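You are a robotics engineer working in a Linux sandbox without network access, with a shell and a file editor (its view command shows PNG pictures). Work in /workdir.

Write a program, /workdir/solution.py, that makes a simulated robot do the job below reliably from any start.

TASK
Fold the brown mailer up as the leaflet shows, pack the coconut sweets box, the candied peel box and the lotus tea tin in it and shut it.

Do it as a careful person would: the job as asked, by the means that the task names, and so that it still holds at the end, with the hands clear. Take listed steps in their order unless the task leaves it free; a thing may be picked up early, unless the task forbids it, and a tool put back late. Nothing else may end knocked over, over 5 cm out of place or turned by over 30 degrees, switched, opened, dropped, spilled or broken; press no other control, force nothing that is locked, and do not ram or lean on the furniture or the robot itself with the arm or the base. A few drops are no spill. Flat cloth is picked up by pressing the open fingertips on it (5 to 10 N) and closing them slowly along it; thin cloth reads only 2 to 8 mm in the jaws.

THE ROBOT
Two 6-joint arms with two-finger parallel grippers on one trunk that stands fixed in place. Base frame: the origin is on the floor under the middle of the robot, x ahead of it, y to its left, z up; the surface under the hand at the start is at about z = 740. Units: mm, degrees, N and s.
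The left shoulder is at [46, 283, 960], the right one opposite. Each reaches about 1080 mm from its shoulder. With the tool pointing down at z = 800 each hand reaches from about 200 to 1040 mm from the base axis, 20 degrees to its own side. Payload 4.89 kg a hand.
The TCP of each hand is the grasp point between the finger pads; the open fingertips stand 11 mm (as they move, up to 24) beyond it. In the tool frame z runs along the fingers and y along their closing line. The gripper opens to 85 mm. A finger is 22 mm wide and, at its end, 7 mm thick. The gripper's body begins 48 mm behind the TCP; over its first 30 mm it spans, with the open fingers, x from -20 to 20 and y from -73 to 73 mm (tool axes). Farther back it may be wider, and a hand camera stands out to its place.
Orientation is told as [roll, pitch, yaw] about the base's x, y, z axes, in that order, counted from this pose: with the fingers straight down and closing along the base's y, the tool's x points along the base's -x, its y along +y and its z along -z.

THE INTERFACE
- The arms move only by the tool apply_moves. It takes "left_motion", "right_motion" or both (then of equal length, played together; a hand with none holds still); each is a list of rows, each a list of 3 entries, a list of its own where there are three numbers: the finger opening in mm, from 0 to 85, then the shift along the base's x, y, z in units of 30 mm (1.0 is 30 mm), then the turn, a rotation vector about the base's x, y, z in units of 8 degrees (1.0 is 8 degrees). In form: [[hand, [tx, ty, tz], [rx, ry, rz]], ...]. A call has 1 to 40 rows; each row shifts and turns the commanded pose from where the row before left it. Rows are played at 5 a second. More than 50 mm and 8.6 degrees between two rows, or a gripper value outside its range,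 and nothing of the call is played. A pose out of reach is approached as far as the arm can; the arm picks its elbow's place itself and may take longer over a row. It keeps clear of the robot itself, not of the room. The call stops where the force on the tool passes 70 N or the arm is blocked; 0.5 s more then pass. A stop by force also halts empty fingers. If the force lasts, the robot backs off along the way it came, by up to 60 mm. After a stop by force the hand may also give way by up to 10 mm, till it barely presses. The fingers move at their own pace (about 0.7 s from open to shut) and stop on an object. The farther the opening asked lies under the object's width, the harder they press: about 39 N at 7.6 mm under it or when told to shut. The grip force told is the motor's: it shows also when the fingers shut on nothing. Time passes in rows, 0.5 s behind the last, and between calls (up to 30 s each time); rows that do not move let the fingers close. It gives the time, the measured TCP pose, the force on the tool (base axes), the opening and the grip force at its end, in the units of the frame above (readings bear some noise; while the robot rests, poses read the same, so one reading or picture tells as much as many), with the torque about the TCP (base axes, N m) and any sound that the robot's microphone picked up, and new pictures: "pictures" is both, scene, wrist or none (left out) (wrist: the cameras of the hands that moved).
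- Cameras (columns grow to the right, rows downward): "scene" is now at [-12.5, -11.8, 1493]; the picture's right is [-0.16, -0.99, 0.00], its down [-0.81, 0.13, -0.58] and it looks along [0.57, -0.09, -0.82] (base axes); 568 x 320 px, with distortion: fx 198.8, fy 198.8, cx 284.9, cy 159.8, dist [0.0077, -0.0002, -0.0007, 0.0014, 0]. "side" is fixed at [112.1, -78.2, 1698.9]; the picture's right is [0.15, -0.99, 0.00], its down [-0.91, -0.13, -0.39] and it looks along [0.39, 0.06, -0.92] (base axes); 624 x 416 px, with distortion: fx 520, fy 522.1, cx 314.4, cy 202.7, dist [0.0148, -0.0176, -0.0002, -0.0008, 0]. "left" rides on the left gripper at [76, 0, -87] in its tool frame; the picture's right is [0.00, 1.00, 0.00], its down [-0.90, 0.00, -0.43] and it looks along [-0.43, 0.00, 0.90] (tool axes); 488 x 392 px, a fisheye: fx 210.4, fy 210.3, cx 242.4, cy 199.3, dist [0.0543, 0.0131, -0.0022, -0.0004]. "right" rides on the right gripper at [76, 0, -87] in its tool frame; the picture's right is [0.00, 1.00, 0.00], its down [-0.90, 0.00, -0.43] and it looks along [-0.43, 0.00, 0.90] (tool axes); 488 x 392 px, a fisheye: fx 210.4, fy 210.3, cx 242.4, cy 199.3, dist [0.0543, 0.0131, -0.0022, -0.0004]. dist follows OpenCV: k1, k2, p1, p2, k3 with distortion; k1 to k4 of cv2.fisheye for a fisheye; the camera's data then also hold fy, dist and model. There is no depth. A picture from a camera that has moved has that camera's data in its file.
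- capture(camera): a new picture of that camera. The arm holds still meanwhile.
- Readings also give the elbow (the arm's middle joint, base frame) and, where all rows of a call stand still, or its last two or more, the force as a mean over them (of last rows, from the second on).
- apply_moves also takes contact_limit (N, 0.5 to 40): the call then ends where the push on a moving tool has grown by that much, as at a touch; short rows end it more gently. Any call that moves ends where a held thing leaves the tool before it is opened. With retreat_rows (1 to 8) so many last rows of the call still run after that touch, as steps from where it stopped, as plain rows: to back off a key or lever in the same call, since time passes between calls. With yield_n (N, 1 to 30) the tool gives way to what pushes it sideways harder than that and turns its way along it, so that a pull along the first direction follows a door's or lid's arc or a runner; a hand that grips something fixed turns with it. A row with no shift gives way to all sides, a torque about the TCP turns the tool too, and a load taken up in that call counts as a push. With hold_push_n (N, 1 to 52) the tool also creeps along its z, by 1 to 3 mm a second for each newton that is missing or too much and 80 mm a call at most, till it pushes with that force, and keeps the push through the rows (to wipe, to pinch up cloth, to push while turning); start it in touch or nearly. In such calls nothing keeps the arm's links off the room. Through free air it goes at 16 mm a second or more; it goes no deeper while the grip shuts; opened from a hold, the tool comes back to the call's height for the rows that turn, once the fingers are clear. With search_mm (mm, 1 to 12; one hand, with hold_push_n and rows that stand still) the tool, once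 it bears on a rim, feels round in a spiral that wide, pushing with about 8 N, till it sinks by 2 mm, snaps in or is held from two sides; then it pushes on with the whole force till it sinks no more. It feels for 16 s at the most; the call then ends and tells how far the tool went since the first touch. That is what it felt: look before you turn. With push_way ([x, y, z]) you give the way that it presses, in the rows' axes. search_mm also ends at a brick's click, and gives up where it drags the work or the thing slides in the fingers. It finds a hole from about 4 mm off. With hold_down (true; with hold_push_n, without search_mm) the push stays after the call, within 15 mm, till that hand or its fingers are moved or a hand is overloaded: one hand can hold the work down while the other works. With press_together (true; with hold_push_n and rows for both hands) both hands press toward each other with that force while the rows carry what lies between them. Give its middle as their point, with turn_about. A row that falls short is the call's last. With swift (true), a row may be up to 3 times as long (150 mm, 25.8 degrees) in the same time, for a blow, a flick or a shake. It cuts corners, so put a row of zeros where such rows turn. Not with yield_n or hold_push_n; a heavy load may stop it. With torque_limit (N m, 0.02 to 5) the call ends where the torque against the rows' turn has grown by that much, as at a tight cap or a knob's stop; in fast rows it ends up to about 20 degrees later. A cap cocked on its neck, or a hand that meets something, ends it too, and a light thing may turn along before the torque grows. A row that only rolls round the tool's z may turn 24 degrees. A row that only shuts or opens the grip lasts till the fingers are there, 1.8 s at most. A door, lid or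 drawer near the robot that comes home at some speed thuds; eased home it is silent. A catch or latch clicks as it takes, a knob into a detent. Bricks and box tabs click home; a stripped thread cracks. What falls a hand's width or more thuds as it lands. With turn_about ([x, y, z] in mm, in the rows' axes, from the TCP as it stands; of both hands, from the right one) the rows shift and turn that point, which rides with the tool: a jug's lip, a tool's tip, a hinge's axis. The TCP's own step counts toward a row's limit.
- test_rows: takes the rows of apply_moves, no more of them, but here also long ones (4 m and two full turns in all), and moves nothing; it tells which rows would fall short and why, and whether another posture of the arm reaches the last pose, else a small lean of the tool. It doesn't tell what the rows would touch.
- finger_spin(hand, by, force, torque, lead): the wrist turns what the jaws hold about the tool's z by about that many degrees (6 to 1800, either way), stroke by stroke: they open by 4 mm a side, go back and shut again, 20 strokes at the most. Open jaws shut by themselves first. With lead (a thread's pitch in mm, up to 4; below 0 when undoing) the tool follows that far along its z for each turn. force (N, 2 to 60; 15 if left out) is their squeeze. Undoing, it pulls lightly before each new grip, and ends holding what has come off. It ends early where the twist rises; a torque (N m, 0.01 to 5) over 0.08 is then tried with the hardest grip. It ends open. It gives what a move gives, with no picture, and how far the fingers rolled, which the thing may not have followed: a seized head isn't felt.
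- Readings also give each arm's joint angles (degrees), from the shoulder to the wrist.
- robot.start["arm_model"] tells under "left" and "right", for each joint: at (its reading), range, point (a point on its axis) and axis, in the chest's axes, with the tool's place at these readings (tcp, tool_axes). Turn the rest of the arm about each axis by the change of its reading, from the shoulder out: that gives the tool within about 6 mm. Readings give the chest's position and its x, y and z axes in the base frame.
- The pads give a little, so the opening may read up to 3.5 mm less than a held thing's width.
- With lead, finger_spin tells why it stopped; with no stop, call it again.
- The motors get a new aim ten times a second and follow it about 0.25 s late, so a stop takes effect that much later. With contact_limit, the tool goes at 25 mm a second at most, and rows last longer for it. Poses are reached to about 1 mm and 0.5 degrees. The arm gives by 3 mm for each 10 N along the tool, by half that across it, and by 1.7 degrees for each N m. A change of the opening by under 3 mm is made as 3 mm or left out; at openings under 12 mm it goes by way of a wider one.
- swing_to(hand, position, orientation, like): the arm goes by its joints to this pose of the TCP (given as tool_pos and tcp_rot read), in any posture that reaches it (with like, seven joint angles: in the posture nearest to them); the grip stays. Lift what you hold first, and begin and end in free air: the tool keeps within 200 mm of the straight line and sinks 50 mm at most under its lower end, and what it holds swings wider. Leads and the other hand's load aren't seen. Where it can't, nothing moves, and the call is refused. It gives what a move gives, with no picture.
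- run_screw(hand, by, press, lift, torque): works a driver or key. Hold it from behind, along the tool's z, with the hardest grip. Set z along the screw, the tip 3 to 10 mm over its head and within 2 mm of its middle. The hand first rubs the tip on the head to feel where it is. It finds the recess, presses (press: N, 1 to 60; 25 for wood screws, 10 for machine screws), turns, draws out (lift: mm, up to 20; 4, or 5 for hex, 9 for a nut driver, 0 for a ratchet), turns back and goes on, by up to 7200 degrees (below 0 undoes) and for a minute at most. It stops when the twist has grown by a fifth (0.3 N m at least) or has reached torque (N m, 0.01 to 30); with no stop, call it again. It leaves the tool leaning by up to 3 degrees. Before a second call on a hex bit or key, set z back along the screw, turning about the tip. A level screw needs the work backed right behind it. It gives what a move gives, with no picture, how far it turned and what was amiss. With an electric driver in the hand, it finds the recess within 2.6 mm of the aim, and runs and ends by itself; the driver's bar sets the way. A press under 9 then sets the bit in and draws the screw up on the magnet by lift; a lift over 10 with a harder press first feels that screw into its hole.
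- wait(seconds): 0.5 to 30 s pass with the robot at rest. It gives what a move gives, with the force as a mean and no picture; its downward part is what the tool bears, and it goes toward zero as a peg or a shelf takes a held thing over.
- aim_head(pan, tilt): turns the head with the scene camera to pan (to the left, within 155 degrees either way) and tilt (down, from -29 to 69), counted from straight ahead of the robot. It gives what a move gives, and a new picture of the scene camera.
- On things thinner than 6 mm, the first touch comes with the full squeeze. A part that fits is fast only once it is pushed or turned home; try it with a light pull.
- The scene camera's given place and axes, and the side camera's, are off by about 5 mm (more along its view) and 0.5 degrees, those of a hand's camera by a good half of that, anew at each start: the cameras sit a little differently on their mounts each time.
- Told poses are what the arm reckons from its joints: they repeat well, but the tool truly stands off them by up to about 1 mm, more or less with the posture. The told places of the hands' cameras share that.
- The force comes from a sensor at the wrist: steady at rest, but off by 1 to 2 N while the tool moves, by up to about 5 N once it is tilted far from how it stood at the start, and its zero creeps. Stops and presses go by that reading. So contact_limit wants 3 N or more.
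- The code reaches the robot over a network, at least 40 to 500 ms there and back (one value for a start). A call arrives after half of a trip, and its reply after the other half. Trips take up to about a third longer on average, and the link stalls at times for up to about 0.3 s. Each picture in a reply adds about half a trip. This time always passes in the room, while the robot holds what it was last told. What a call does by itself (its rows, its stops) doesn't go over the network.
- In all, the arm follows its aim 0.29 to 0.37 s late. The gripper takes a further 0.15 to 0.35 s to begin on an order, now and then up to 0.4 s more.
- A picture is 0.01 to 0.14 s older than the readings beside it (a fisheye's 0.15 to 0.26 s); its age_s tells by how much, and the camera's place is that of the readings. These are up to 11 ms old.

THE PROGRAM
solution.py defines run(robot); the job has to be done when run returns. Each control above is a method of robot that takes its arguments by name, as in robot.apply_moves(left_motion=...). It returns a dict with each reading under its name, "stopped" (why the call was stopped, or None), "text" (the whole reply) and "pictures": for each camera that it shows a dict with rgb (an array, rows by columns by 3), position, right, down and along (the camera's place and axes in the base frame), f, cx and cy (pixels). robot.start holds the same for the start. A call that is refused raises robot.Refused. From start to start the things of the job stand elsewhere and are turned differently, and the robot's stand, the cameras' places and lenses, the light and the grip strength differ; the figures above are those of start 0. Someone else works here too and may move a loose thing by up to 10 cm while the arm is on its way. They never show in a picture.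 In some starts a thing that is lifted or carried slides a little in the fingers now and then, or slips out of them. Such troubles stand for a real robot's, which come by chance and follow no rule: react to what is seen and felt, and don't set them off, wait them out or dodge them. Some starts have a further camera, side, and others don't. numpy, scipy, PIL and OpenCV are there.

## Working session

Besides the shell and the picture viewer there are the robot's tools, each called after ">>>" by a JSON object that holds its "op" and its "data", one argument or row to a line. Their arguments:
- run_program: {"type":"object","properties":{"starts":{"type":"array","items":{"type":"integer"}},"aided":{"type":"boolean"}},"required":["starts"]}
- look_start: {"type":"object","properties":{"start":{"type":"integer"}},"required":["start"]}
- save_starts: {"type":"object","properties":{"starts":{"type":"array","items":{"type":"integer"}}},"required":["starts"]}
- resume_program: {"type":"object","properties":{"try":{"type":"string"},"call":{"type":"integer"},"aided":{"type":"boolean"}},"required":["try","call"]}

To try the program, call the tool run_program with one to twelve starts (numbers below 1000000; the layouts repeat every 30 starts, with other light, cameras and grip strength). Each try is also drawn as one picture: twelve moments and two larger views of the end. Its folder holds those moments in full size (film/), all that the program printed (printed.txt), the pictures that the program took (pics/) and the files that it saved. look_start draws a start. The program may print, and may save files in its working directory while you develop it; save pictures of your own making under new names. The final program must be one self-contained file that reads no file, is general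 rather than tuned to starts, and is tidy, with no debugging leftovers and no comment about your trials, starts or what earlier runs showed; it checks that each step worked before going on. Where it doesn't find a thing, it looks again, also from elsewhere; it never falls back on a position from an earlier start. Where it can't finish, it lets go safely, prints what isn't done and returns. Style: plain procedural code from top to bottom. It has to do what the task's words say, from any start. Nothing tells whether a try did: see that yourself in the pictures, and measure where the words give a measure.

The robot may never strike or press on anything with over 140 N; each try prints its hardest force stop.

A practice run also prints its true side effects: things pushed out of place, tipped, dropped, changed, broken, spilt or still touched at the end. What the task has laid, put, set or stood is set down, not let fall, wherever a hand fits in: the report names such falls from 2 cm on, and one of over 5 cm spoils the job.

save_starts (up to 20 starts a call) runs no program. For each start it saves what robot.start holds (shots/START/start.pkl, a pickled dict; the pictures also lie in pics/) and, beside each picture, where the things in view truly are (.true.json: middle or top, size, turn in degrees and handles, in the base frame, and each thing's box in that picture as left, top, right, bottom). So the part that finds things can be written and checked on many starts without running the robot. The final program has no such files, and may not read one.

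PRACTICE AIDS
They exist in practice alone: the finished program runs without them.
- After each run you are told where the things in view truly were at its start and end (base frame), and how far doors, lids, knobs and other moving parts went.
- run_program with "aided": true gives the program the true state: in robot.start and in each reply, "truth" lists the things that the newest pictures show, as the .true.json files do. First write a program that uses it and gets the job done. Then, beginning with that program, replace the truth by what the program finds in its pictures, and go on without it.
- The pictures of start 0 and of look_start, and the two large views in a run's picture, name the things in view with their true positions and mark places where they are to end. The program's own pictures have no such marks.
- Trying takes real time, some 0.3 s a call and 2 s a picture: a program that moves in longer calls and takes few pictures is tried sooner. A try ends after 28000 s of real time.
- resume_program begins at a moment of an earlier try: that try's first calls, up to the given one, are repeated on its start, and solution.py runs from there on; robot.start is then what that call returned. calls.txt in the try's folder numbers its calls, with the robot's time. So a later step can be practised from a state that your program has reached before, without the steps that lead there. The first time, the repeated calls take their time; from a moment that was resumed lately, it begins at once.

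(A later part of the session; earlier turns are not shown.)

```bash
cd /workdir && ls && wc -l src/* && cat src/p1_motion.py
```

```text
dev
pics
runs
shots
solution.py
src
start0
v
  163 src/p1_motion.py
  330 src/p2_vision.py
  313 src/p3_steps.py
  226 src/p4_goods.py
   94 src/p5_run.py
 1126 total
"""Fold the brown mailer, pack the three goods in it and shut it.

Most poses are given in the mailer's frame: the origin lies on the table under the middle
of its base, u points to the lid, v to the left and z up. A side is +1 (left) or -1 (right).
"""
from collections import namedtuple
from types import SimpleNamespace

import cv2
import numpy as np
from scipy.spatial.transform import Rotation

LEFT, RIGHT = 1, -1
HAND = {LEFT: 'left', RIGHT: 'right'}
DOWN = np.diag([-1.0, 1.0, -1.0])       # tool axes with the fingers straight down
TABLE_Z = 740.0

Pose = namedtuple('Pose', 'p R gap rows', defaults=(1,))     # TCP, tool axes, opening, least rows
Frame = namedtuple('Frame', 'x y turn')                      # a place on the table, base frame
S = SimpleNamespace()                                        # what is known of robot and scene


class Trouble(Exception):
    """A step did not work out."""


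# ---------------------------------------------------------------- frames and poses

def rot(axis, degrees):
    return Rotation.from_euler(axis, degrees, degrees=True).as_matrix()


def cos_sin(degrees):
    return np.cos(np.radians(degrees)), np.sin(np.radians(degrees))


def wrap(degrees, period=360):
    return (degrees + period / 2) % period - period / 2


def to_base(points, frame):
    return np.asarray(points, float) @ rot('z', frame.turn).T + [frame.x, frame.y, TABLE_Z]


def to_frame(points, frame):
    return (np.asarray(points, float) - [frame.x, frame.y, TABLE_Z]) @ rot('z', frame.turn)


def on_table(depth, left):
    """The frame that far behind the table's front edge and left of the work place's middle."""
    return Frame(*to_base((depth, left, 0), S.table)[:2], S.table.turn)


def axes(back=0, left=0, yaw=0):
    """Tool axes for a hand that is turned by yaw and leans back (+u) and to the left (+v)."""
    return rot('y', back) @ rot('x', -left) @ rot('z', yaw) @ DOWN


def finger_reach(gap):
    """How far the fingertips stand beyond the TCP at this opening."""
    return np.sqrt(57.5 ** 2 - (gap / 2 - 5.7) ** 2) - 33


def tip(point, R, gap=0, edge=(0, 0), rows=1):
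    """The pose that puts a point of the fingertips' plane (tool x, y) at the given point."""
    return Pose(np.asarray(point, float) - R @ [*edge, finger_reach(gap)], R, gap, rows)


def shifted(pose, du=0, dv=0, dz=0, gap=None, rows=1):
    return Pose(pose.p + [du, dv, dz], pose.R, pose.gap if gap is None else gap, rows)


def here(side):
    """The pose that this hand was last sent to."""
    aim = S.aim[side]
    return Pose(to_frame(aim.p, S.frame), rot('z', -S.frame.turn) @ aim.R, aim.gap)


# ---------------------------------------------------------------- moving

def reading(side, name):
    return np.array(S.reply[f'{HAND[side]}_{name}'], float)


def measured_pose(side, gap):
    return Pose(reading(side, 'tool_pos'), rot('xyz', reading(side, 'tcp_rot')) @ DOWN, gap)


def turn_between(a, b):
    return Rotation.from_matrix(b.R @ a.R.T).as_rotvec(degrees=True)


def subdivide(start, goal, step, turn):
    """Even rows from one set of poses to the next, for all moving hands together."""
    count = max(max(goal[s].rows, np.linalg.norm(goal[s].p - start[s].p) / step,
                    np.linalg.norm(turn_between(start[s], goal[s])) / turn) for s in goal)
    count = int(np.ceil(count - 1e-6))
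    return [{s: Pose(start[s].p + (goal[s].p - start[s].p) * k / count,
                     Rotation.from_rotvec(turn_between(start[s], goal[s]) * k / count,
                                          degrees=True).as_matrix() @ start[s].R, goal[s].gap)
             for s in goal} for k in range(1, count + 1)]


def move(ways, step=45, turn=8.4, carrying=False, **options):
    """Send the hands through their poses ({side: pose or poses}), step mm a row at most.

    Returns False where a touch (with contact_limit) or the loss of a carried thing ended it.
    """
    ways = {s: [way] if isinstance(way, Pose) else way for s, way in ways.items()}
    path, last = [], dict(S.aim)
    for i in range(max(map(len, ways.values()))):
        goal = {s: way[i] if i < len(way) else way[-1]._replace(rows=1) for s, way in ways.items()}
        goal = {s: w._replace(p=to_base(w.p, S.frame), R=rot('z', S.frame.turn) @ w.R)
                for s, w in goal.items()}
        path += subdivide(last, goal, step, turn)
        last = goal
    while path:
        path[:1] = subdivide(S.aim, path[0], 49, 8.5)
        rows = {f'{HAND[s]}_motion': [] for s in ways}
        for poses in path[:40]:
            for s, pose in poses.items():
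                rows[f'{HAND[s]}_motion'].append([float(pose.gap), ((pose.p - S.aim[s].p) / 30).tolist(),
                                                  (turn_between(S.aim[s], pose) / 8).tolist()])
                S.aim[s] = pose
        S.reply = S.robot.apply_moves(**rows, **options)
        S.clicked |= 'click' in S.reply['text']
        why = S.reply['stopped']
        for s in ways:
            if why or f'{HAND[s]} hand out of reach' in S.reply['text']:
                S.aim[s] = measured_pose(s, S.aim[s].gap)
        if not why:
            path = path[40:]
        elif 'left the tool' in why and not carrying:      # two fingertips lifted off the card
            path = path[min(int(why.split('row ')[1].split()[0]), len(path)) - 1:]
        elif 'left the tool' in why or 'contact_limit' in options:
            return False
        else:
            raise Trouble(f'a move was stopped ({why})')
    return True


def wait(seconds):
    S.reply = S.robot.wait(seconds=seconds)


def set_gap(side, gap):
    """Open or shut the fingers on the spot; returns the opening that they reach."""
    move({side: shifted(here(side), gap=gap, rows=2)})
    return float(reading(side, 'finger_gap'))


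def press(touching, force):
    """Lower the hands from just above these touching poses till each presses with that force."""
    move({s: shifted(pose, dz=8) for s, pose in touching.items()}, step=25)
    unloaded = {s: reading(s, 'contact_force')[2] for s in touching}
    move({s: shifted(pose, dz=-force / 2.3) for s, pose in touching.items()}, step=6)
    for _ in range(4):
        missing = {s: force + unloaded[s] - reading(s, 'contact_force')[2] for s in touching}
        if max(map(abs, missing.values())) < 1.5:
            return
        move({s: shifted(here(s), dz=np.clip(-missing[s] / 2.6, -2, 3)) for s in touching})
    if max(missing.values()) > force / 2:
        raise Trouble('the fingers found nothing to press on')
```

```bash
cd /workdir && cat src/p2_vision.py
```

```text
# ---------------------------------------------------------------- the mailer and the goods

CARD = 2.8
# panel: parent, the u or v of its hinge in the flat blank, the way that it folds, its outline
MIDDLE_PANELS = {
    'front': ('base', -49, -1, [(-49, 89.5), (-102.3, 89.5)]),
    'back': ('base', 49, 1, [(49, 89.5), (101, 89.5)]),
    'lid': ('back', 101, 1, [(101, 82), (196.5, 82)]),
    'tuck': ('lid', 196.5, 1, [(196.5, 77), (226, 77), (239, 71), (244, 57)])}
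SIDE_PANELS = {
    'front ear': ('front', 89.5, [(-52, 89.5), (-52, 134.5), (-85, 134.5), (-99.5, 110), (-100.5, 89.5)]),
    'back ear': ('back', 89.5, [(52, 89.5), (52, 134.5), (84, 134.5), (99, 110), (100, 89.5)]),
    'wing': ('lid', 82, [(104, 82), (109, 99), (122, 112), (145, 126), (176, 126), (190, 82)]),
    'outer': ('base', 93, [(-50.5, 93), (50.5, 93), (50.5, 146.5), (-50.5, 146.5)]),
    'top': ('outer', 146.5, [(-47, 146.5), (47, 146.5), (47, 153.5), (-47, 153.5)]),
    'inner': ('top', 153.5, [(-46.5, 153.5), (46.5, 153.5), (44.5, 205), (-44.5, 205)])}

TIN, COCONUT, CANDIED = 'lotus tea tin', 'coconut sweets box', 'candied peel box'
WORK_PLACE = (10, 410), (-350, 330)      # depth behind the table's edge, and left of its middle
GOODS = {TIN: (44, 44, 24), COCONUT: (70, 36, 22), CANDIED: (66, 36, 20)}      # length, width, height


def list_panels():
    """name: (parent, a point of the hinge, its axis, points round the panel's outline)."""
    def outline(corners):
        corners = np.array(corners, float)
        sides = [np.linspace(a, b, 1 + int(np.linalg.norm(b - a) / 5), endpoint=False)
                 for a, b in zip(corners, np.roll(corners, -1, 0))]
        return np.pad(np.vstack(sides), ((0, 0), (0, 1)))

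    panels = {'base': (None, None, None, outline([(-49, 93), (49, 93), (49, -93), (-49, -93)]))}
    for name, (parent, u, way, half) in MIDDLE_PANELS.items():
        panels[name] = (parent, np.array([u, 0, CARD / 2]), np.array([0, -way, 0]),
                        outline(half + [(a, -b) for a, b in half[::-1]]))
    for side in HAND:
        for name, (parent, v, corners) in SIDE_PANELS.items():
            panels[name, side] = (parent if parent in panels else (parent, side), np.array([0, v * side, CARD / 2]),
                                  np.array([side, 0, 0]), outline([(a, b * side) for a, b in corners]))
    return panels


PANELS = list_panels()


def mailer_faces(frame, folds):
    """The outlines of both faces of every panel, in the base frame."""
    placed, faces = {'base': (np.eye(3), np.zeros(3))}, []
    for name, (parent, hinge, axis, outline) in PANELS.items():
        if parent:
            R, shift = placed[parent]
            fold = cv2.Rodrigues(axis * np.radians(folds.get(name, 0)))[0]
            placed[name] = R @ fold, shift + R @ (hinge - fold @ hinge)
        R, shift = placed[name]
        faces += [(outline + [0, 0, z]) @ R.T + shift for z in (0, CARD)]
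    return np.split(to_base(np.vstack(faces), frame), np.cumsum([len(f) for f in faces[:-1]]))


# ---------------------------------------------------------------- pictures

def project(picture, points, mount=None):
    """Where points show in a hand camera's picture. mount: how that camera is off (mm, degrees)."""
    mount = S.mount[picture.side] if mount is None else mount
    seen = ((points - picture.position) @ picture.axes - mount[:3]) @ cv2.Rodrigues(np.radians(mount[3:]))[0]
    radius = np.hypot(seen[..., 0], seen[..., 1]) + 1e-9
    angle = np.arctan2(radius, seen[..., 2])
    bent = angle * np.polyval([*picture.dist[::-1], 1], angle ** 2)
    return seen[..., :2] * (bent / radius)[..., None] * picture.focus + picture.centre


def sample(image, pixels):
    """The image at these pixels; NaN outside it."""
    return cv2.remap(image, pixels.astype(np.float32), None, cv2.INTER_LINEAR, borderValue=(np.nan,) * 3)


def grid(frame, us, vs, z):
    return to_base(np.stack(np.broadcast_arrays(us[:, None], vs[None, :], z), -1), frame)


def take_picture(side):
    """A hand camera's picture, with its warmth (log red/blue) and lightness against the table's."""
    raw = S.robot.capture(camera=HAND[side])['pictures'][HAND[side]]
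    picture = SimpleNamespace(side=side, position=np.array(raw['position']), dist=np.array(raw['dist']),
                              axes=np.column_stack([raw['right'], raw['down'], raw['along']]),
                              focus=np.array([raw['f'], raw['fy']]), centre=np.array([raw['cx'], raw['cy']]) - 0.5)
    rgb = cv2.GaussianBlur(raw['rgb'].astype(np.float32), (0, 0), 0.6) + 2
    warmth, light = np.log(rgb[..., 0] / rgb[..., 2]), np.log(rgb[..., 1])
    top = project(picture, grid(S.table, np.arange(20., 380, 6), np.arange(-330., 320, 6), 0))
    warmths, lights = sample(warmth, top), sample(light, top)
    lit = lights > np.nanpercentile(lights, 90) - 1.2
    bare = lit & (np.abs(warmths - np.percentile(warmths[lit], 25)) < 0.08)
    picture.warmth, picture.light = warmth - np.median(warmths[bare]), light - np.median(lights[bare])
    picture.brown = (rgb[..., 0] - rgb[..., 2] * np.exp(np.median(warmths[bare]) + 0.24)) / np.exp(np.median(lights[bare]))
    rows, columns = np.indices(light.shape)
    off_lens = np.hypot(columns - raw['cx'], rows - raw['cy']) > 1.08 * raw['f']
    fingers = cv2.dilate(((picture.light < -1.1) & (np.abs(picture.warmth) < 0.35)).astype(np.uint8), np.ones((5, 5))) > 0
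    picture.hidden = np.where(off_lens | fingers, np.float32(np.nan), np.float32(0))
    return picture


def seen_from_above(pictures, shade, points):
    """The mean of shade(warmth, light) at these points over the pictures that show them; else NaN."""
    views = []
    for picture in pictures:
        pixels = project(picture, points)
        warmth, light = (np.nan_to_num(sample(image, pixels)) for image in (picture.warmth, picture.light))
        views.append(shade(warmth, light) + sample(picture.hidden, pixels))
    count = np.isfinite(views).sum(0)
    return np.where(count, np.nansum(views, 0) / np.maximum(count, 1), np.nan).astype(np.float32)


def best_match(image, stencil, turns):
    """Where (row, column, turn, score) an image answers best to stencil(turn); NaN counts as 0."""
    image, best = np.nan_to_num(image), (0, 0, 0, -np.inf)
    for turn in turns:
        score = cv2.filter2D(image, -1, stencil(turn).astype(np.float32), borderType=cv2.BORDER_CONSTANT)
        if score.max() > best[3]:
            best = (*np.unravel_index(score.argmax(), score.shape), turn, score.max())
    return best


def contrast_stencil(inside, around):
    return inside / inside.sum() - around / around.sum()


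# ---------------------------------------------------------------- finding the mailer

def outline_errors(picture, faces, mount, reach):
    """Compare the model's outline with the picture's edges between card and anything else.

    Gives the model points whose edge was found, their outward normals, the edges' pixels,
    and how many points lie on the visible outline at all.
    """
    pixels = [project(picture, face, mount) for face in faces]
    mask = np.zeros(picture.light.shape, np.float32)
    for under, upper in zip(pixels[::2], pixels[1::2]):
        for face in (under, (under + upper) / 2, upper):
            cv2.fillPoly(mask, [np.round(face * 16).astype(np.int32)], 1, shift=4)
    along = np.vstack([np.roll(face, -1, 0) - np.roll(face, 1, 0) for face in pixels])
    normal = along[:, ::-1] * [1, -1] / (np.linalg.norm(along, axis=1)[:, None] + 1e-9)
    pixels = np.vstack(pixels)
    ends = sample(mask, pixels[:, None] + normal[:, None] * np.array([-3, -1.2, 1.2, 3])[:, None])
    normal[ends[:, 0] < ends[:, 3]] *= -1
    rim = (ends[:, 0] + ends[:, 1] + ends[:, 2] + ends[:, 3] > 1.5) & (np.minimum(ends[:, :2].max(1), ends[:, 2:].max(1)) < 0.2)
    rim = np.flatnonzero(rim & np.isfinite(sample(picture.hidden, pixels[:, None])[:, 0]))
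    if not len(rim):
        return rim, normal[rim], pixels[rim], 0
    steps = np.arange(-reach - 2, reach + 2.1, 0.5)
    brown = sample(picture.brown + picture.hidden, pixels[rim, None] + normal[rim, None] * steps[:, None])
    drop = brown[:, 2:-6] - brown[:, 6:-2]
    drop = np.where((brown[:, :-8] > 0.03) & (brown[:, 8:] < 0) & (drop > 0.08), drop, 0)
    peak = (drop * (1 - 0.5 * np.abs(steps[4:-4]) / reach)).argmax(1)
    weight = drop ** 2 * (np.abs(np.arange(drop.shape[1]) - peak[:, None]) <= 3)
    found = weight.sum(1) > 0
    offset = (weight @ steps[4:-4])[found] / weight.sum(1)[found]
    index = rim[found]
    return index, normal[index], pixels[index] + normal[index] * offset[:, None], len(rim)


def fit_mailer(pictures, frame, loose, calibrate=False):
    """Fit the mailer's place, the loose folds ({name: spread}) and perhaps the cameras' mounts.

    Gives the frame, the folds, the mounts and the share of the outline that then lies on an edge.
    """
    def unpack(values):
        mounts = dict(zip(HAND, values[-12:].reshape(2, 6))) if calibrate else S.mount
        return Frame(*values[:3]), {**S.folds, **dict(zip(loose, values[3:]))}, mounts

    def misses(values, edges):
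        frame, folds, mounts = unpack(values)
        points = np.vstack(mailer_faces(frame, folds))
        return np.concatenate([((project(p, points[index], mounts[p.side]) - pixels) * normal).sum(1)
                               for p, (index, normal, pixels, _) in zip(pictures, edges)])

    guess = np.array([*frame, *(S.folds.get(name, 0) for name in loose), *[0] * 12 * calibrate], float)
    spread = np.array([20, 20, 8, *loose.values(), *[2.5, 2.5, 2.5, 0.25, 0.25, 0.25] * 2 * calibrate], float)
    values = guess.copy()
    for reach in (14, 14, 10, 7, 5, 3, 3):
        frame, folds, mounts = unpack(values)
        faces = mailer_faces(frame, folds)
        edges = [outline_errors(p, faces, mounts[p.side], reach) for p in pictures]
        miss = misses(values, edges)
        slope = np.column_stack([(misses(values + 0.1 * e, edges) - miss) / 0.1 for e in np.eye(len(values))])
        change = np.zeros(len(values))
        for _ in range(4):
            weight = 0.3 / (1 + ((miss + slope @ change) / (reach / 3)) ** 2) ** 2
            change = -np.linalg.solve(slope.T * weight @ slope + np.diag(spread ** -2),
                                      slope.T * weight @ miss + (values - guess) / spread ** 2)
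        values += change
    share = (np.abs(miss + slope @ change) < 1.5).sum() / max(100, sum(edge[3] for edge in edges))
    return (*unpack(values), share)


def search_mailer(pictures, turns):
    """A rough place of the mailer as it is folded now, by the card that lies flat or low."""
    us, vs = np.arange(-100., 480, 4), np.arange(-420., 420, 4)
    card = seen_from_above(pictures, lambda warmth, _: (warmth > 0.26) & (warmth < 1), grid(S.table, us, vs, CARD))

    def stencil(turn):
        inside = np.zeros((141, 141), np.uint8)
        for face in mailer_faces(Frame(0, 0, turn), S.folds):
            cv2.fillPoly(inside, [np.round(face[:, 1::-1] / 4 + 70).astype(np.int32)], 1)
        return contrast_stencil(inside, cv2.dilate(inside, np.ones((13, 13))) - inside)

    row, column, turn, _ = best_match(card, stencil, turns)
    return on_table(us[row], vs[column])._replace(turn=S.table.turn + turn)


def find_table_edge(pictures):
    """The front edge: the first straight step in colour on the way from the blank to the robot."""
    us, vs = np.arange(-260., -40), np.arange(-260., 260, 4)
    best = None
    for turn in np.arange(-4, 4.1, 0.25):
        frame = S.frame._replace(turn=turn)
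        points, steps = grid(frame, us, vs, 0), []
        for picture in pictures:
            if to_frame(picture.position, frame)[0] > -40:
                pixels = project(picture, points)
                bare = picture.hidden + np.where(picture.warmth > 0.24, np.float32(np.nan), np.float32(0))
                colour = np.dstack([sample(picture.light + bare, pixels), 4 * sample(picture.warmth, pixels)])
                steps.append(np.minimum(np.linalg.norm(colour[4:] - colour[:-4], axis=2), 0.4))
        steps = np.hstack(steps)
        strength = np.nansum(steps, 1) / np.maximum(np.isfinite(steps).sum(1), steps.shape[1] / 3)
        row = strength.argmax()
        if best is None or strength[row] > best[0]:
            near = np.maximum(strength - 0.6 * strength[row], 0) * (np.abs(np.arange(len(strength)) - row) < 6)
            best = strength[row], Frame(*to_base((near @ us[2:-2] / near.sum(), 0, 0), frame)[:2], turn)
    return best[1]


def find_housings(pictures):
    """The blue caps of the tall filter housings to the right, as points in the base frame."""
    us, vs = np.arange(0., 420, 3), np.arange(-620., -150, 3)
    blue = seen_from_above(pictures, lambda warmth, _: warmth < -0.7, grid(S.table, us, vs, 124))
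    ahead, left = (np.indices((25, 25)) - 12) * 3
    radius = np.hypot(ahead, left)
    stencil, caps = contrast_stencil(radius < 27, (abs(radius - 33) < 4) & (left < 6)), []
    for _ in range(3):
        row, column, _, score = best_match(blue, lambda _: stencil, [0])
        if score > 0.35:
            caps.append(to_base((us[row], vs[column], 124), S.table))
        cv2.circle(blue, (int(column), int(row)), 18, 0, -1)
    return caps


# ---------------------------------------------------------------- finding the goods

def find_good(name, pictures, frame, us, vs, packed=False):
    """Where this good lies within the ranges us, vs of the frame, by its top face; or None."""
    length, width, height = GOODS[name]

    def colour(warmth, light):
        if name == CANDIED:
            return np.clip((warmth + 0.6 * np.minimum(light, 0) - 0.72) / 0.25, 0, 1)      # shadows look warm too
        ground = -0.9 if packed else np.maximum(cv2.morphologyEx(light, cv2.MORPH_OPEN, np.ones((35, 35))) + 0.1, 0.05)
        return np.clip((0.4 - warmth) / 0.12, 0, 1) * np.clip((light - ground) / 0.25, 0, 1)

    def stencil(turn, toward_camera):
        def outside(shift):
            local = (np.indices((73, 73)).transpose(1, 2, 0) * 1.5 - 54 - shift) @ rot('z', turn)[:2, :2]
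            if name == TIN:
                return np.linalg.norm(local, axis=2) - 20.5
            return (np.abs(local) - [length / 2, width / 2]).max(2)
        beyond = np.min([outside(toward_camera * k) for k in (0, 0.5, 1)], 0)
        return contrast_stencil(np.clip(0.5 - outside(0) / 1.5, 0, 1), np.clip(4.5 - abs(beyond - 6) / 1.5, 0, 1))

    us, vs, turns, sides = np.arange(*us, 1.5), np.arange(*vs, 1.5), range(0, 180, 10), np.zeros(2)
    for _ in range(2):
        image = seen_from_above(pictures, colour, grid(frame, us, vs, height + CARD * packed))
        row, column, turn, score = best_match(image, lambda t: stencil(t, sides), [0] if name == TIN else turns)
        place = np.array([us[row], vs[column], height])
        ray = min((to_frame(p.position, frame) - place for p in pictures), key=np.linalg.norm)
        sides, turns = ray[:2] * height / (ray[2] + height), np.arange(turn - 10, turn + 11, 2)
        us, vs = us[max(row - 45, 0):row + 46], vs[max(column - 45, 0):column + 46]
    S.score = score
    return Frame(*to_base(place, frame)[:2], frame.turn + turn) if score > 0.62 else None


# ---------------------------------------------------------------- looking

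def survey():
    """Find blank, table edge, housings and goods, and learn how the hand cameras sit."""
    S.frame = Frame(0, 0, 0)
    for x in (640, 540, 740):
        move({s: [shifted(here(s), dz=max(0, 270 - here(s).p[2])), tip((x, 150 * s, 290), axes(), 85, rows=3)]
              for s in HAND})
        pictures = look(*HAND)
        blank, _, _, share = fit_mailer(pictures, search_mailer(pictures, range(-48, 49, 4)), {})
        if share > 0.6:
            break
    require(share > 0.6, 'the blank was not found')
    for _ in range(3):
        S.frame, pictures = blank._replace(turn=0), []
        for u, v, z, yaw in ((150, 150, 270, 0), (60, 120, 240, -90), (60, 150, 240, 0)):
            move({s: tip((u, v * s, z), axes(yaw=yaw * s), 85) for s in HAND})
            pictures += look(*HAND)
        blank, _, S.mount, share = fit_mailer(pictures, search_mailer(pictures[-2:], range(-48, 49, 4)), {}, True)
        if share > 0.85:
            break
    require(share > 0.6, 'the blank was not found')
    S.frame = blank
    S.table = find_table_edge(pictures)
    S.housings = find_housings(pictures)
    if S.housings:
        S.table = on_table(0, np.median(to_frame(S.housings, S.table)[:, 1]) + 378)
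    for name in GOODS:
        S.goods[name] = find_good(name, pictures, S.table, *WORK_PLACE) or search_table(name)
        require(S.goods[name], f'the {name} was not found')


def look(*sides):
    wait(0.5)
    return [take_picture(s) for s in sides]


def find_mailer(sides):
    """Bring the mailer's frame and its open folds up to date from these hands' cameras."""
    pictures = look(*sides)
    loose = {name: 6 for name in ('back', 'front') if 0 < S.folds.get(name, 0) != 90}
    if S.folds.get('back'):
        loose.update({'lid': 6, 'tuck': 10, ('wing', LEFT): 12, ('wing', RIGHT): 12})
    frame, folds, _, share = fit_mailer(pictures, S.frame, loose)
    if share < 0.6:
        turns = S.frame.turn - S.table.turn + np.arange(-40, 41, 4)
        frame, folds, _, share = max((frame, folds, _, share), fit_mailer(pictures, search_mailer(pictures, turns), loose),
                                     key=lambda fit: fit[3])
    S.share = share
    require(share > 0.4, 'the mailer does not look as it should')
    S.frame, S.seen = frame, folds
```

```bash
cd /workdir && cat src/p3_steps.py
```

```text
# ---------------------------------------------------------------- holding and moving the mailer

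AT_EDGE = 67, -20       # there the front wall of the flat blank overhangs the table


def outlook(side):
    """A pose clear of the raised lid from which this hand's camera sees the whole mailer."""
    return tip((10, 160 * side, 215), axes(back=-10), gap=60)


def inspect(*sides):
    """Raise these hands, look at the mailer and bring its place and folds up to date."""
    move({s: [shifted(here(s), dz=max(0, 170 - here(s).p[2])), outlook(s)._replace(rows=3)]
          for s in sides})
    find_mailer(sides)


def require(done, what):
    if not done:
        raise Trouble(what)


def slide_blank(goal):
    """Slide the flat blank to the goal, one fingertip on each of its side flaps."""
    for _ in range(6):
        inspect(LEFT, RIGHT)
        off = to_frame(to_base((0, 0, 0), S.frame), goal)
        if abs(off[0]) < 2.5 and abs(off[1]) < 8 and abs(S.frame.turn - goal.turn) < 1.5:
            return
        flaps = {s: tip((0, 125 * s, CARD), axes()) for s in HAND}
        move({s: shifted(flaps[s], dz=60) for s in HAND})
        press(flaps, 5.5)
        pressing = {s: here(s) for s in HAND}
        S.frame = goal
        move(pressing, step=3.5, turn=1.5)
        move({s: shifted(pressing[s], dz=20) for s in HAND}, step=6)
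    raise Trouble('the blank would not slide to the edge of the table')


def hold_front_wall(side):
    """This hand pinches the front wall near its own end, leaning away from the other hand."""
    grip = tip((-49, 49 * side, 22), axes(left=22 * side, yaw=-90 * side))
    move({side: [shifted(grip, -4, 25 * side, 70, gap=34), shifted(grip, -4, gap=34)]}, step=30)
    move({side: [shifted(grip, -2), shifted(grip, rows=2)]})
    require(1.5 < reading(side, 'finger_gap') < 7, 'the front wall is not in the jaws')


def release_front_wall(side):
    grip = here(side)
    move({side: [shifted(grip, gap=34), shifted(grip, -4, gap=34),
                 shifted(grip, -4, 25 * side, 70, gap=34)]}, step=30)


def carry_mailer(side, goal):
    """The hand that holds the mailer slides it to the goal."""
    grip = here(side)
    S.frame = goal
    move({side: shifted(grip, dz=0.5)}, step=15)
    move({side: grip})


# ---------------------------------------------------------------- folding
# A crease keeps about 0.6 of the deepest angle that it is held at, so each is folded too far.

def fold_back_wall():
    """Raise back wall and lid. The front wall overhangs the table, so the blank can be rocked."""
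    lever = to_frame(to_base((0, 0, 0), S.table), S.frame)[0] + 93.5

    def on_overhang(z, lean, rows=1):
        return tip((-93.5, 25, z), axes(lean, 0, -90), 85, (0, -42.5), rows)

    def on_flap(z):
        return tip((0, 168, z), axes(0, 15, -90), 60, (11, 0))

    def under_tuck(angle):
        c, s = cos_sin(angle)
        under = np.interp(angle, [8, 15, 75, 105, 148], [24, 28, 22, 14, 7])
        R = rot('z', np.interp(angle, [60, 110], [22, 0])) @ axes(0, -np.interp(angle, [100, 150], [45, 15]), -90)
        return tip((49 + 169 * c + under * s, -63, max(12, 1.4 + 169 * s - under * c)), R)

    def behind_wall(angle, radius):
        c, s = cos_sin(angle)
        return tip((49 + radius * c + 1.4 * s, -40, 1.4 + radius * s - 1.4 * c), axes(15, 0, -90), 0, (0, -7))

    move({LEFT: [on_overhang(40, -20), on_overhang(12, -20)],
          RIGHT: [shifted(under_tuck(8), 20, -60, 40), shifted(under_tuck(8), 20, -50)]})
    move({LEFT: on_overhang(CARD - 0.29 * lever, -21)}, step=4)
    move({RIGHT: under_tuck(8)}, step=20)
    move({LEFT: on_overhang(CARD - 0.29 * lever, -11, 4)})
    move({LEFT: on_overhang(-4, -5, 3)})
    move({LEFT: on_overhang(-4, 1, 3)})
    move({RIGHT: [under_tuck(a) for a in (*range(20, 91, 10), *range(80, 39, -10))]}, step=20)
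    move({LEFT: [on_overhang(35, 1), on_flap(30), on_flap(12)]})
    move({LEFT: on_flap(-5)}, step=6)
    move({RIGHT: [under_tuck(a) for a in range(50, 131, 10)]
          + [behind_wall(130, 150), behind_wall(132, 100), behind_wall(134, 44)]}, step=16)
    move({RIGHT: [behind_wall(a, 44) for a in (146, 152, 158)]}, step=4)
    wait(6)
    move({RIGHT: [behind_wall(*at) for at in ((140, 44), (120, 50), (120, 120), (100, 150), (75, 150))]},
         step=20)
    move({RIGHT: shifted(here(RIGHT), 20, -130, 30), LEFT: on_flap(60)})
    S.folds['back'] = 81


def fold_front_wall():
    """The right hand holds the base down; the left one lifts the overhanging wall from below."""
    def on_base(z):
        return tip((10, -52, z), axes(-17), 50, (11, 0))

    def on_wall(angle):
        c, s = cos_sin(angle)
        R = axes(np.interp(angle, [0, 60, 140], [-18, -25, -35]), 0, -175)
        radius, beyond = (53.3, np.interp(angle, [0, 65], [16, 13])) if angle < 65 else (41, 0)
        point = np.array([-49 - radius * c - 1.4 * s, 60, 1.4 + radius * s - 1.4 * c])
        return tip(point + beyond * R[:, 2], R, 0, (11, 0))

    aside = tip((-30, -180, 200), axes(), 50)
    move({RIGHT: [aside, aside, on_base(60), on_base(12)],
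          LEFT: [tip((-30, 180, 150), axes(yaw=-80)), tip((-60, 180, 100), axes(yaw=-90)),
                 tip((-110, 100, 50), axes(-15, 0, -175)), shifted(on_wall(0), -15, 0, 40)]})
    move({RIGHT: on_base(-8), LEFT: shifted(on_wall(0), -7, 0, -2)}, step=10)
    move({LEFT: [on_wall(a) for a in range(0, 61, 10)]}, step=6)
    move({LEFT: [on_wall(a) for a in (*range(70, 141, 10), 147)]}, step=8)
    wait(8)
    move({LEFT: [on_wall(a) for a in range(130, 69, -10)]}, step=10)
    move({LEFT: shifted(here(LEFT), -20, 0, 60), RIGHT: on_base(70)}, step=20)
    move({LEFT: tip((-50, 180, 150), axes(yaw=-90)), RIGHT: aside})
    S.folds['front'] = 80


def fold_ears(side):
    """Sweep the two ears of this side in over the base; the hand leans clear of the lid's wing."""
    def at(u, v, back, left, yaw, z=16):
        return tip((u, v * side, z), axes(back, left * side, -yaw * side))

    sweep = [at(*pose) for pose in ((78, 121, 0, 36, 90), (54, 127, 0, 35, 80), (33, 123, -6, 33, 62),
                                    (20, 114, -13, 30, 45), (14, 100, -19, 27, 28), (13, 87, -23, 24, 12),
                                    (18, 75, -26, 20, 0), (22, 68, -27, 18, 0))]
    move({side: [at(88, 190, 0, 25, 90, 90), at(88, 165, 0, 36, 90, 40), at(88, 121, 0, 36, 90)]}, step=30)
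    move({side: sweep}, step=6)
    wait(3)
    move({side: sweep[6:3:-1] + [at(10, 125, -15, 28, 20, 25), at(0, 160, -5, 25, 0, 80)]}, step=12)
    sweep = [at(u, v, 0, left, 0) for u, v, left in ((-61, 118, 30), (-53, 120, 30), (-39, 119, 30), (-27, 109, 30),
                                                     (-22, 98, 30), (-17, 92, 25), (-14, 81, 20), (-18, 68, 15))]
    move({side: [at(-76, 150, 0, 30, 0, 80), at(-76, 118, 0, 30, 0)]}, step=30)
    move({side: sweep}, step=6)
    wait(3)
    move({side: sweep[6:3:-1] + [at(-22, 125, 0, 30, 0, 25), at(-22, 160, 0, 30, 0, 80)]}, step=12)
    S.folds['back ear', side] = S.folds['front ear', side] = 85


def square_back_wall(side):
    """Hold the lid upright for a while, so that the back ears lie low enough for the side walls."""
    def behind_lid(angle):
        c, s = cos_sin(angle)
        return tip((49 + 170 * c + 1.4 * s, 55 * side, 1.4 + 170 * s - 1.4 * c),
                   axes(30, 0, -90 * side), 0, (0, -7 * side))

    way = [tip((60, 190 * side, 200), axes(yaw=-45 * side)), tip((130, 140 * side, 220), axes(30, 0, -90 * side))]
    move({side: way + [shifted(behind_lid(70), dz=50), behind_lid(70)]})
    move({side: [behind_lid(a) for a in (80, 88, 93)]}, step=15)
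    wait(5)
    move({side: [behind_lid(84), behind_lid(72)]}, step=15)
    move({side: way[::-1]})


def finger_edge(side, v, z, gap, lean, outer, rows=1):
    """The pose with the inner edge of the outer or the inner fingertip at v, z; clear of the lid."""
    return tip((-4, v * side, z), rot('x', -lean * side) @ axes(-10), gap, (7, (side if outer else -side) * gap / 2), rows)


def on_inner_wall(angle, radius):
    """Where (v, z) the upper face of the inner wall is once it has turned over by this angle."""
    c, s = cos_sin(angle)
    top_c, top_s = cos_sin(min(0.68 * angle, 90))
    return 93 - 7 * top_s - radius * s + 1.4 * c, 54.9 + 7 * top_c + radius * c + 1.4 * s


def raise_side_wall(side):
    """The holding hand rolls the mailer to lift the flap; this hand raises it and bends it over."""
    def rolled(pose, angle):
        R, pivot = rot('x', angle * side), np.array([0, -93 * side, 1.4])
        return Pose(pivot + R @ (pose.p - pivot), R @ pose.R, pose.gap)

    def under_flap(angle):
        c, s = cos_sin(angle)
        lean = np.interp(angle, [0, 25, 90], [42, 28, 10])
        down, inward = np.interp(angle, [0, 20, 70, 90], [15, 24, 24, 17]) * np.array(cos_sin(lean))
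        return finger_edge(side, 93 + 114.5 * c + 1.4 * s - inward, 1.4 + 114.5 * s - 1.4 * c - down, 30, lean, True)

    def bending(angle):
        v, z = on_inner_wall(angle, 34)
        return finger_edge(side, v - 3 * cos_sin(angle)[1], z, 30, np.interp(angle, [0, 90], [10, 0]), True)

    grip, first = here(-side), rolled(under_flap(0), 10)
    move({-side: rolled(grip, 10), side: shifted(first, 0, 15 * side, 70)}, step=30)
    move({side: shifted(first, 0, 15 * side, -5)}, step=30)
    move({side: [rolled(under_flap(a), 10 - a / 3) for a in (0, 10, 20, 30)],
          -side: [rolled(grip, 10 - a / 3) for a in (0, 10, 20, 30)]}, step=8)
    move({side: [under_flap(a) for a in range(40, 91, 10)]}, step=12)
    move({side: [bending(a) for a in range(15, 96, 16)]}, step=8)
    wait(3)
    move({side: [bending(75), bending(45), finger_edge(side, 100, 105, 30, 10, True),
                 finger_edge(side, 150, 115, 30, 25, True)]}, step=15)


def lock_side_wall(side):
    """Roll the inner wall down over the ears and pinch the double wall till its tab is in the slot."""
    move({side: [finger_edge(side, 150, z, 58, 45, False) for z in (115, 85)]}, step=30)
    move({side: [finger_edge(side, v, z, 58, 45, False) for v, z in ((125, 86), (93, 90), on_inner_wall(50, 36))]},
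         step=10)
    S.clicked = False
    for angle, radius, lean, gap in ((70, 36, 40, 58), (90, 36, 33, 58), (105, 37, 22, 52), (120, 39, 12, 46),
                                     (135, 42, 4, 40), (150, 45, 0, 33)):
        move({side: finger_edge(side, *on_inner_wall(angle, radius), gap, lean, False, 3)}, step=8)
    for gap, z in ((24, 13), (17, 13.5), (11, 14), (4, 14)):
        move({side: finger_edge(side, 94.6 - max(gap, 10) / 2 - gap / 2, z, gap, 0, False, 4)})
    move({side: [finger_edge(side, 74.5, 14, 30, 0, False, 5), finger_edge(side, 74.5, 75, 30, 0, False)]}, step=20)
    top = tip((12, 89.5 * side, 59.5), axes(-12), 0, (-11, 0))
    move({side: shifted(top, dz=16, rows=4)})
    press({side: top}, 13)
    move({side: shifted(top, -10, 10 * side, 50)}, step=25)
    S.folds['outer', side], S.folds['top', side], S.folds['inner', side] = 90, 81, 98
    S.folds['front'] = S.folds['back'] = S.folds['back ear', side] = S.folds['front ear', side] = 90


def fold_wing(side):
    """The far hand steadies the lid by its top edge while this one sweeps the wing in."""
    def on_wing(angle):
        c, s = cos_sin(angle)
        normal = np.array([c, s * side, 0])
        R = axes(np.interp(angle, [0, 90, 150], [0, -12, -20]), np.interp(angle, [0, 90, 150], [28, 20, 5]) * side)
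        corner = np.abs(normal @ R)[:2] @ [11, 7]
        return tip(np.array([50 - 34 * s, (82 + 34 * c) * side, 108]) + normal * (1.4 + corner), R)

    grip = tip((50, -30 * side, 134), axes(0, -18 * side, 90 * side))
    above = shifted(grip, 0, -25 * side, 78, gap=44)
    move({-side: [tip((0, -170 * side, 230), axes(yaw=45 * side), 44), above],
          side: [tip((40, 200 * side, 200), axes(left=10 * side)), shifted(on_wing(0), 24, 25 * side, 50)]})
    move({-side: shifted(grip, gap=44), side: shifted(on_wing(0), 24)}, step=25)
    require(1.5 < set_gap(-side, 0) < 7, 'the lid is not in the jaws')
    move({side: [on_wing(a) for a in (*range(0, 151, 15), 162)]}, step=7)
    wait(6)
    move({side: [on_wing(a) for a in (140, 115, 90, 80)] + [shifted(on_wing(80), -20, 50 * side, 60)]}, step=12)
    set_gap(-side, 44)
    move({-side: above, side: tip((-30, 230 * side, 230), axes())}, step=30)
    S.folds['wing', side] = 94


def hold_side_wall():
    grip = tip((-18, -89.3, 33), axes(-20), 9)
    move({RIGHT: [tip((-50, -170, 140), axes(-10), 34), shifted(grip, -16, 0, 45, gap=34)]})
    move({RIGHT: shifted(grip, gap=34)}, step=20)
    require(7 < set_gap(RIGHT, 3) < 13, 'the side wall is not in the jaws')


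def release_side_wall():
    set_gap(RIGHT, 34)
    move({RIGHT: shifted(here(RIGHT), -16, 0, 45)}, step=25)


def crease_tuck_flap():
    """Pinch the tuck flap and tip it forward. It is left springy, so that it jams the lid shut."""
    grip = tip((50, 25, 161), axes(0, 15, -90))

    def bent(pitch, lid_back):
        R, (c, s) = rot('y', -pitch), cos_sin(lid_back)
        hinge = np.array([49.5 + 95.6 * s + 0.12 * lid_back, 0, 53.4 + 95.6 * c])
        return Pose(hinge + R @ (grip.p - [49.5, 0, 149]), R @ grip.R, 0)

    move({LEFT: [tip((0, 170, 240), axes(yaw=-45), 34), shifted(grip, 0, 15, 50, gap=34)]})
    move({LEFT: shifted(grip, gap=34)}, step=25)
    require(1.5 < set_gap(LEFT, 0) < 7, 'the tuck flap is not in the jaws')
    move({LEFT: [bent(pitch, pitch / 10) for pitch in (*range(10, 71, 10), 76)]}, turn=6)
    move({LEFT: [bent(76, back) for back in (14, 20, 25)]}, step=4)
    wait(5)
    move({LEFT: [bent(70, 12), bent(60, 0)]}, step=8, turn=6)
    set_gap(LEFT, 30)
    grip = here(LEFT)
    move({LEFT: [shifted(grip, *(-55 * grip.R[:, 2])), tip((-10, 40, 235), axes(0, 15, -90), 30)]}, step=25)
    S.folds['tuck'] = 56


def shut_lid():
    """The left hand brings lid and tuck flap down; a right finger on the rim leads the flap in."""
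    def on_rim(u, z, v=48):
        return tip((u, -v, z), axes(-10, -26), 0, (-11, 0))

    def on_tuck(angle, off=1.4):
        c, s = cos_sin(angle)
        return tip((49.5 - 33 * s + off * c, 28, 149 + 33 * c + off * s), axes(42, 0, -90), 46, (0, -23))

    def on_lid(angle, gap, lean, off=1.4, rows=1):
        c, s = cos_sin(angle)
        return tip((49.5 - 50 * s + off * c, 28, 53.4 + 50 * c + off * s), axes(lean, 0, -90), gap, (0, gap / 2), rows)

    move({RIGHT: on_rim(-38, 75),
          LEFT: [tip((20, 130, 240), axes(10, 0, -90), 46), shifted(on_tuck(50), 10, 0, 45), on_tuck(50, 10)]}, step=30)
    require(not move({RIGHT: on_rim(-38, 48)}, step=3, contact_limit=5), 'the finger missed the front rim')
    move({RIGHT: shifted(here(RIGHT), dz=-4)})
    move({LEFT: [on_tuck(a) for a in (55, 65, 75, 85, 95, 105, 118)] + [on_lid(0, 46, 42)]}, step=4)
    move({LEFT: [on_lid(a, 46, 42 - a) for a in (10, 20, 30, 40, 48, 54)]}, step=6, turn=4)
    move({LEFT: [on_lid(55, 51, -10, rows=2), on_lid(56, 58, -6, rows=2), on_lid(57, 68, -3, rows=2),
                 on_lid(58, 72, 0, rows=2)]}, turn=4)
    require(move({LEFT: [on_lid(a, 72, 0) for a in (64, 70, 74)]}, step=3, contact_limit=20), 'the lid jams')
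    move({RIGHT: [on_rim(-40, 61, 58), on_rim(-52, 63, 90), on_rim(-80, 100, 140)]}, step=8)
    require(move({LEFT: [on_lid(a, 72, 0) for a in (80, 86, 90, 94)]}, step=3, contact_limit=20), 'the lid jams')
    move({LEFT: on_lid(94, 72, 0, -3.6)}, step=2)
    wait(8)
    move({LEFT: [on_lid(a, 72, 0) for a in (90, 80, 70)] + [shifted(on_lid(70, 72, 0), dz=50)]}, step=5)
    S.folds['lid'] = S.folds['tuck'] = 90
```

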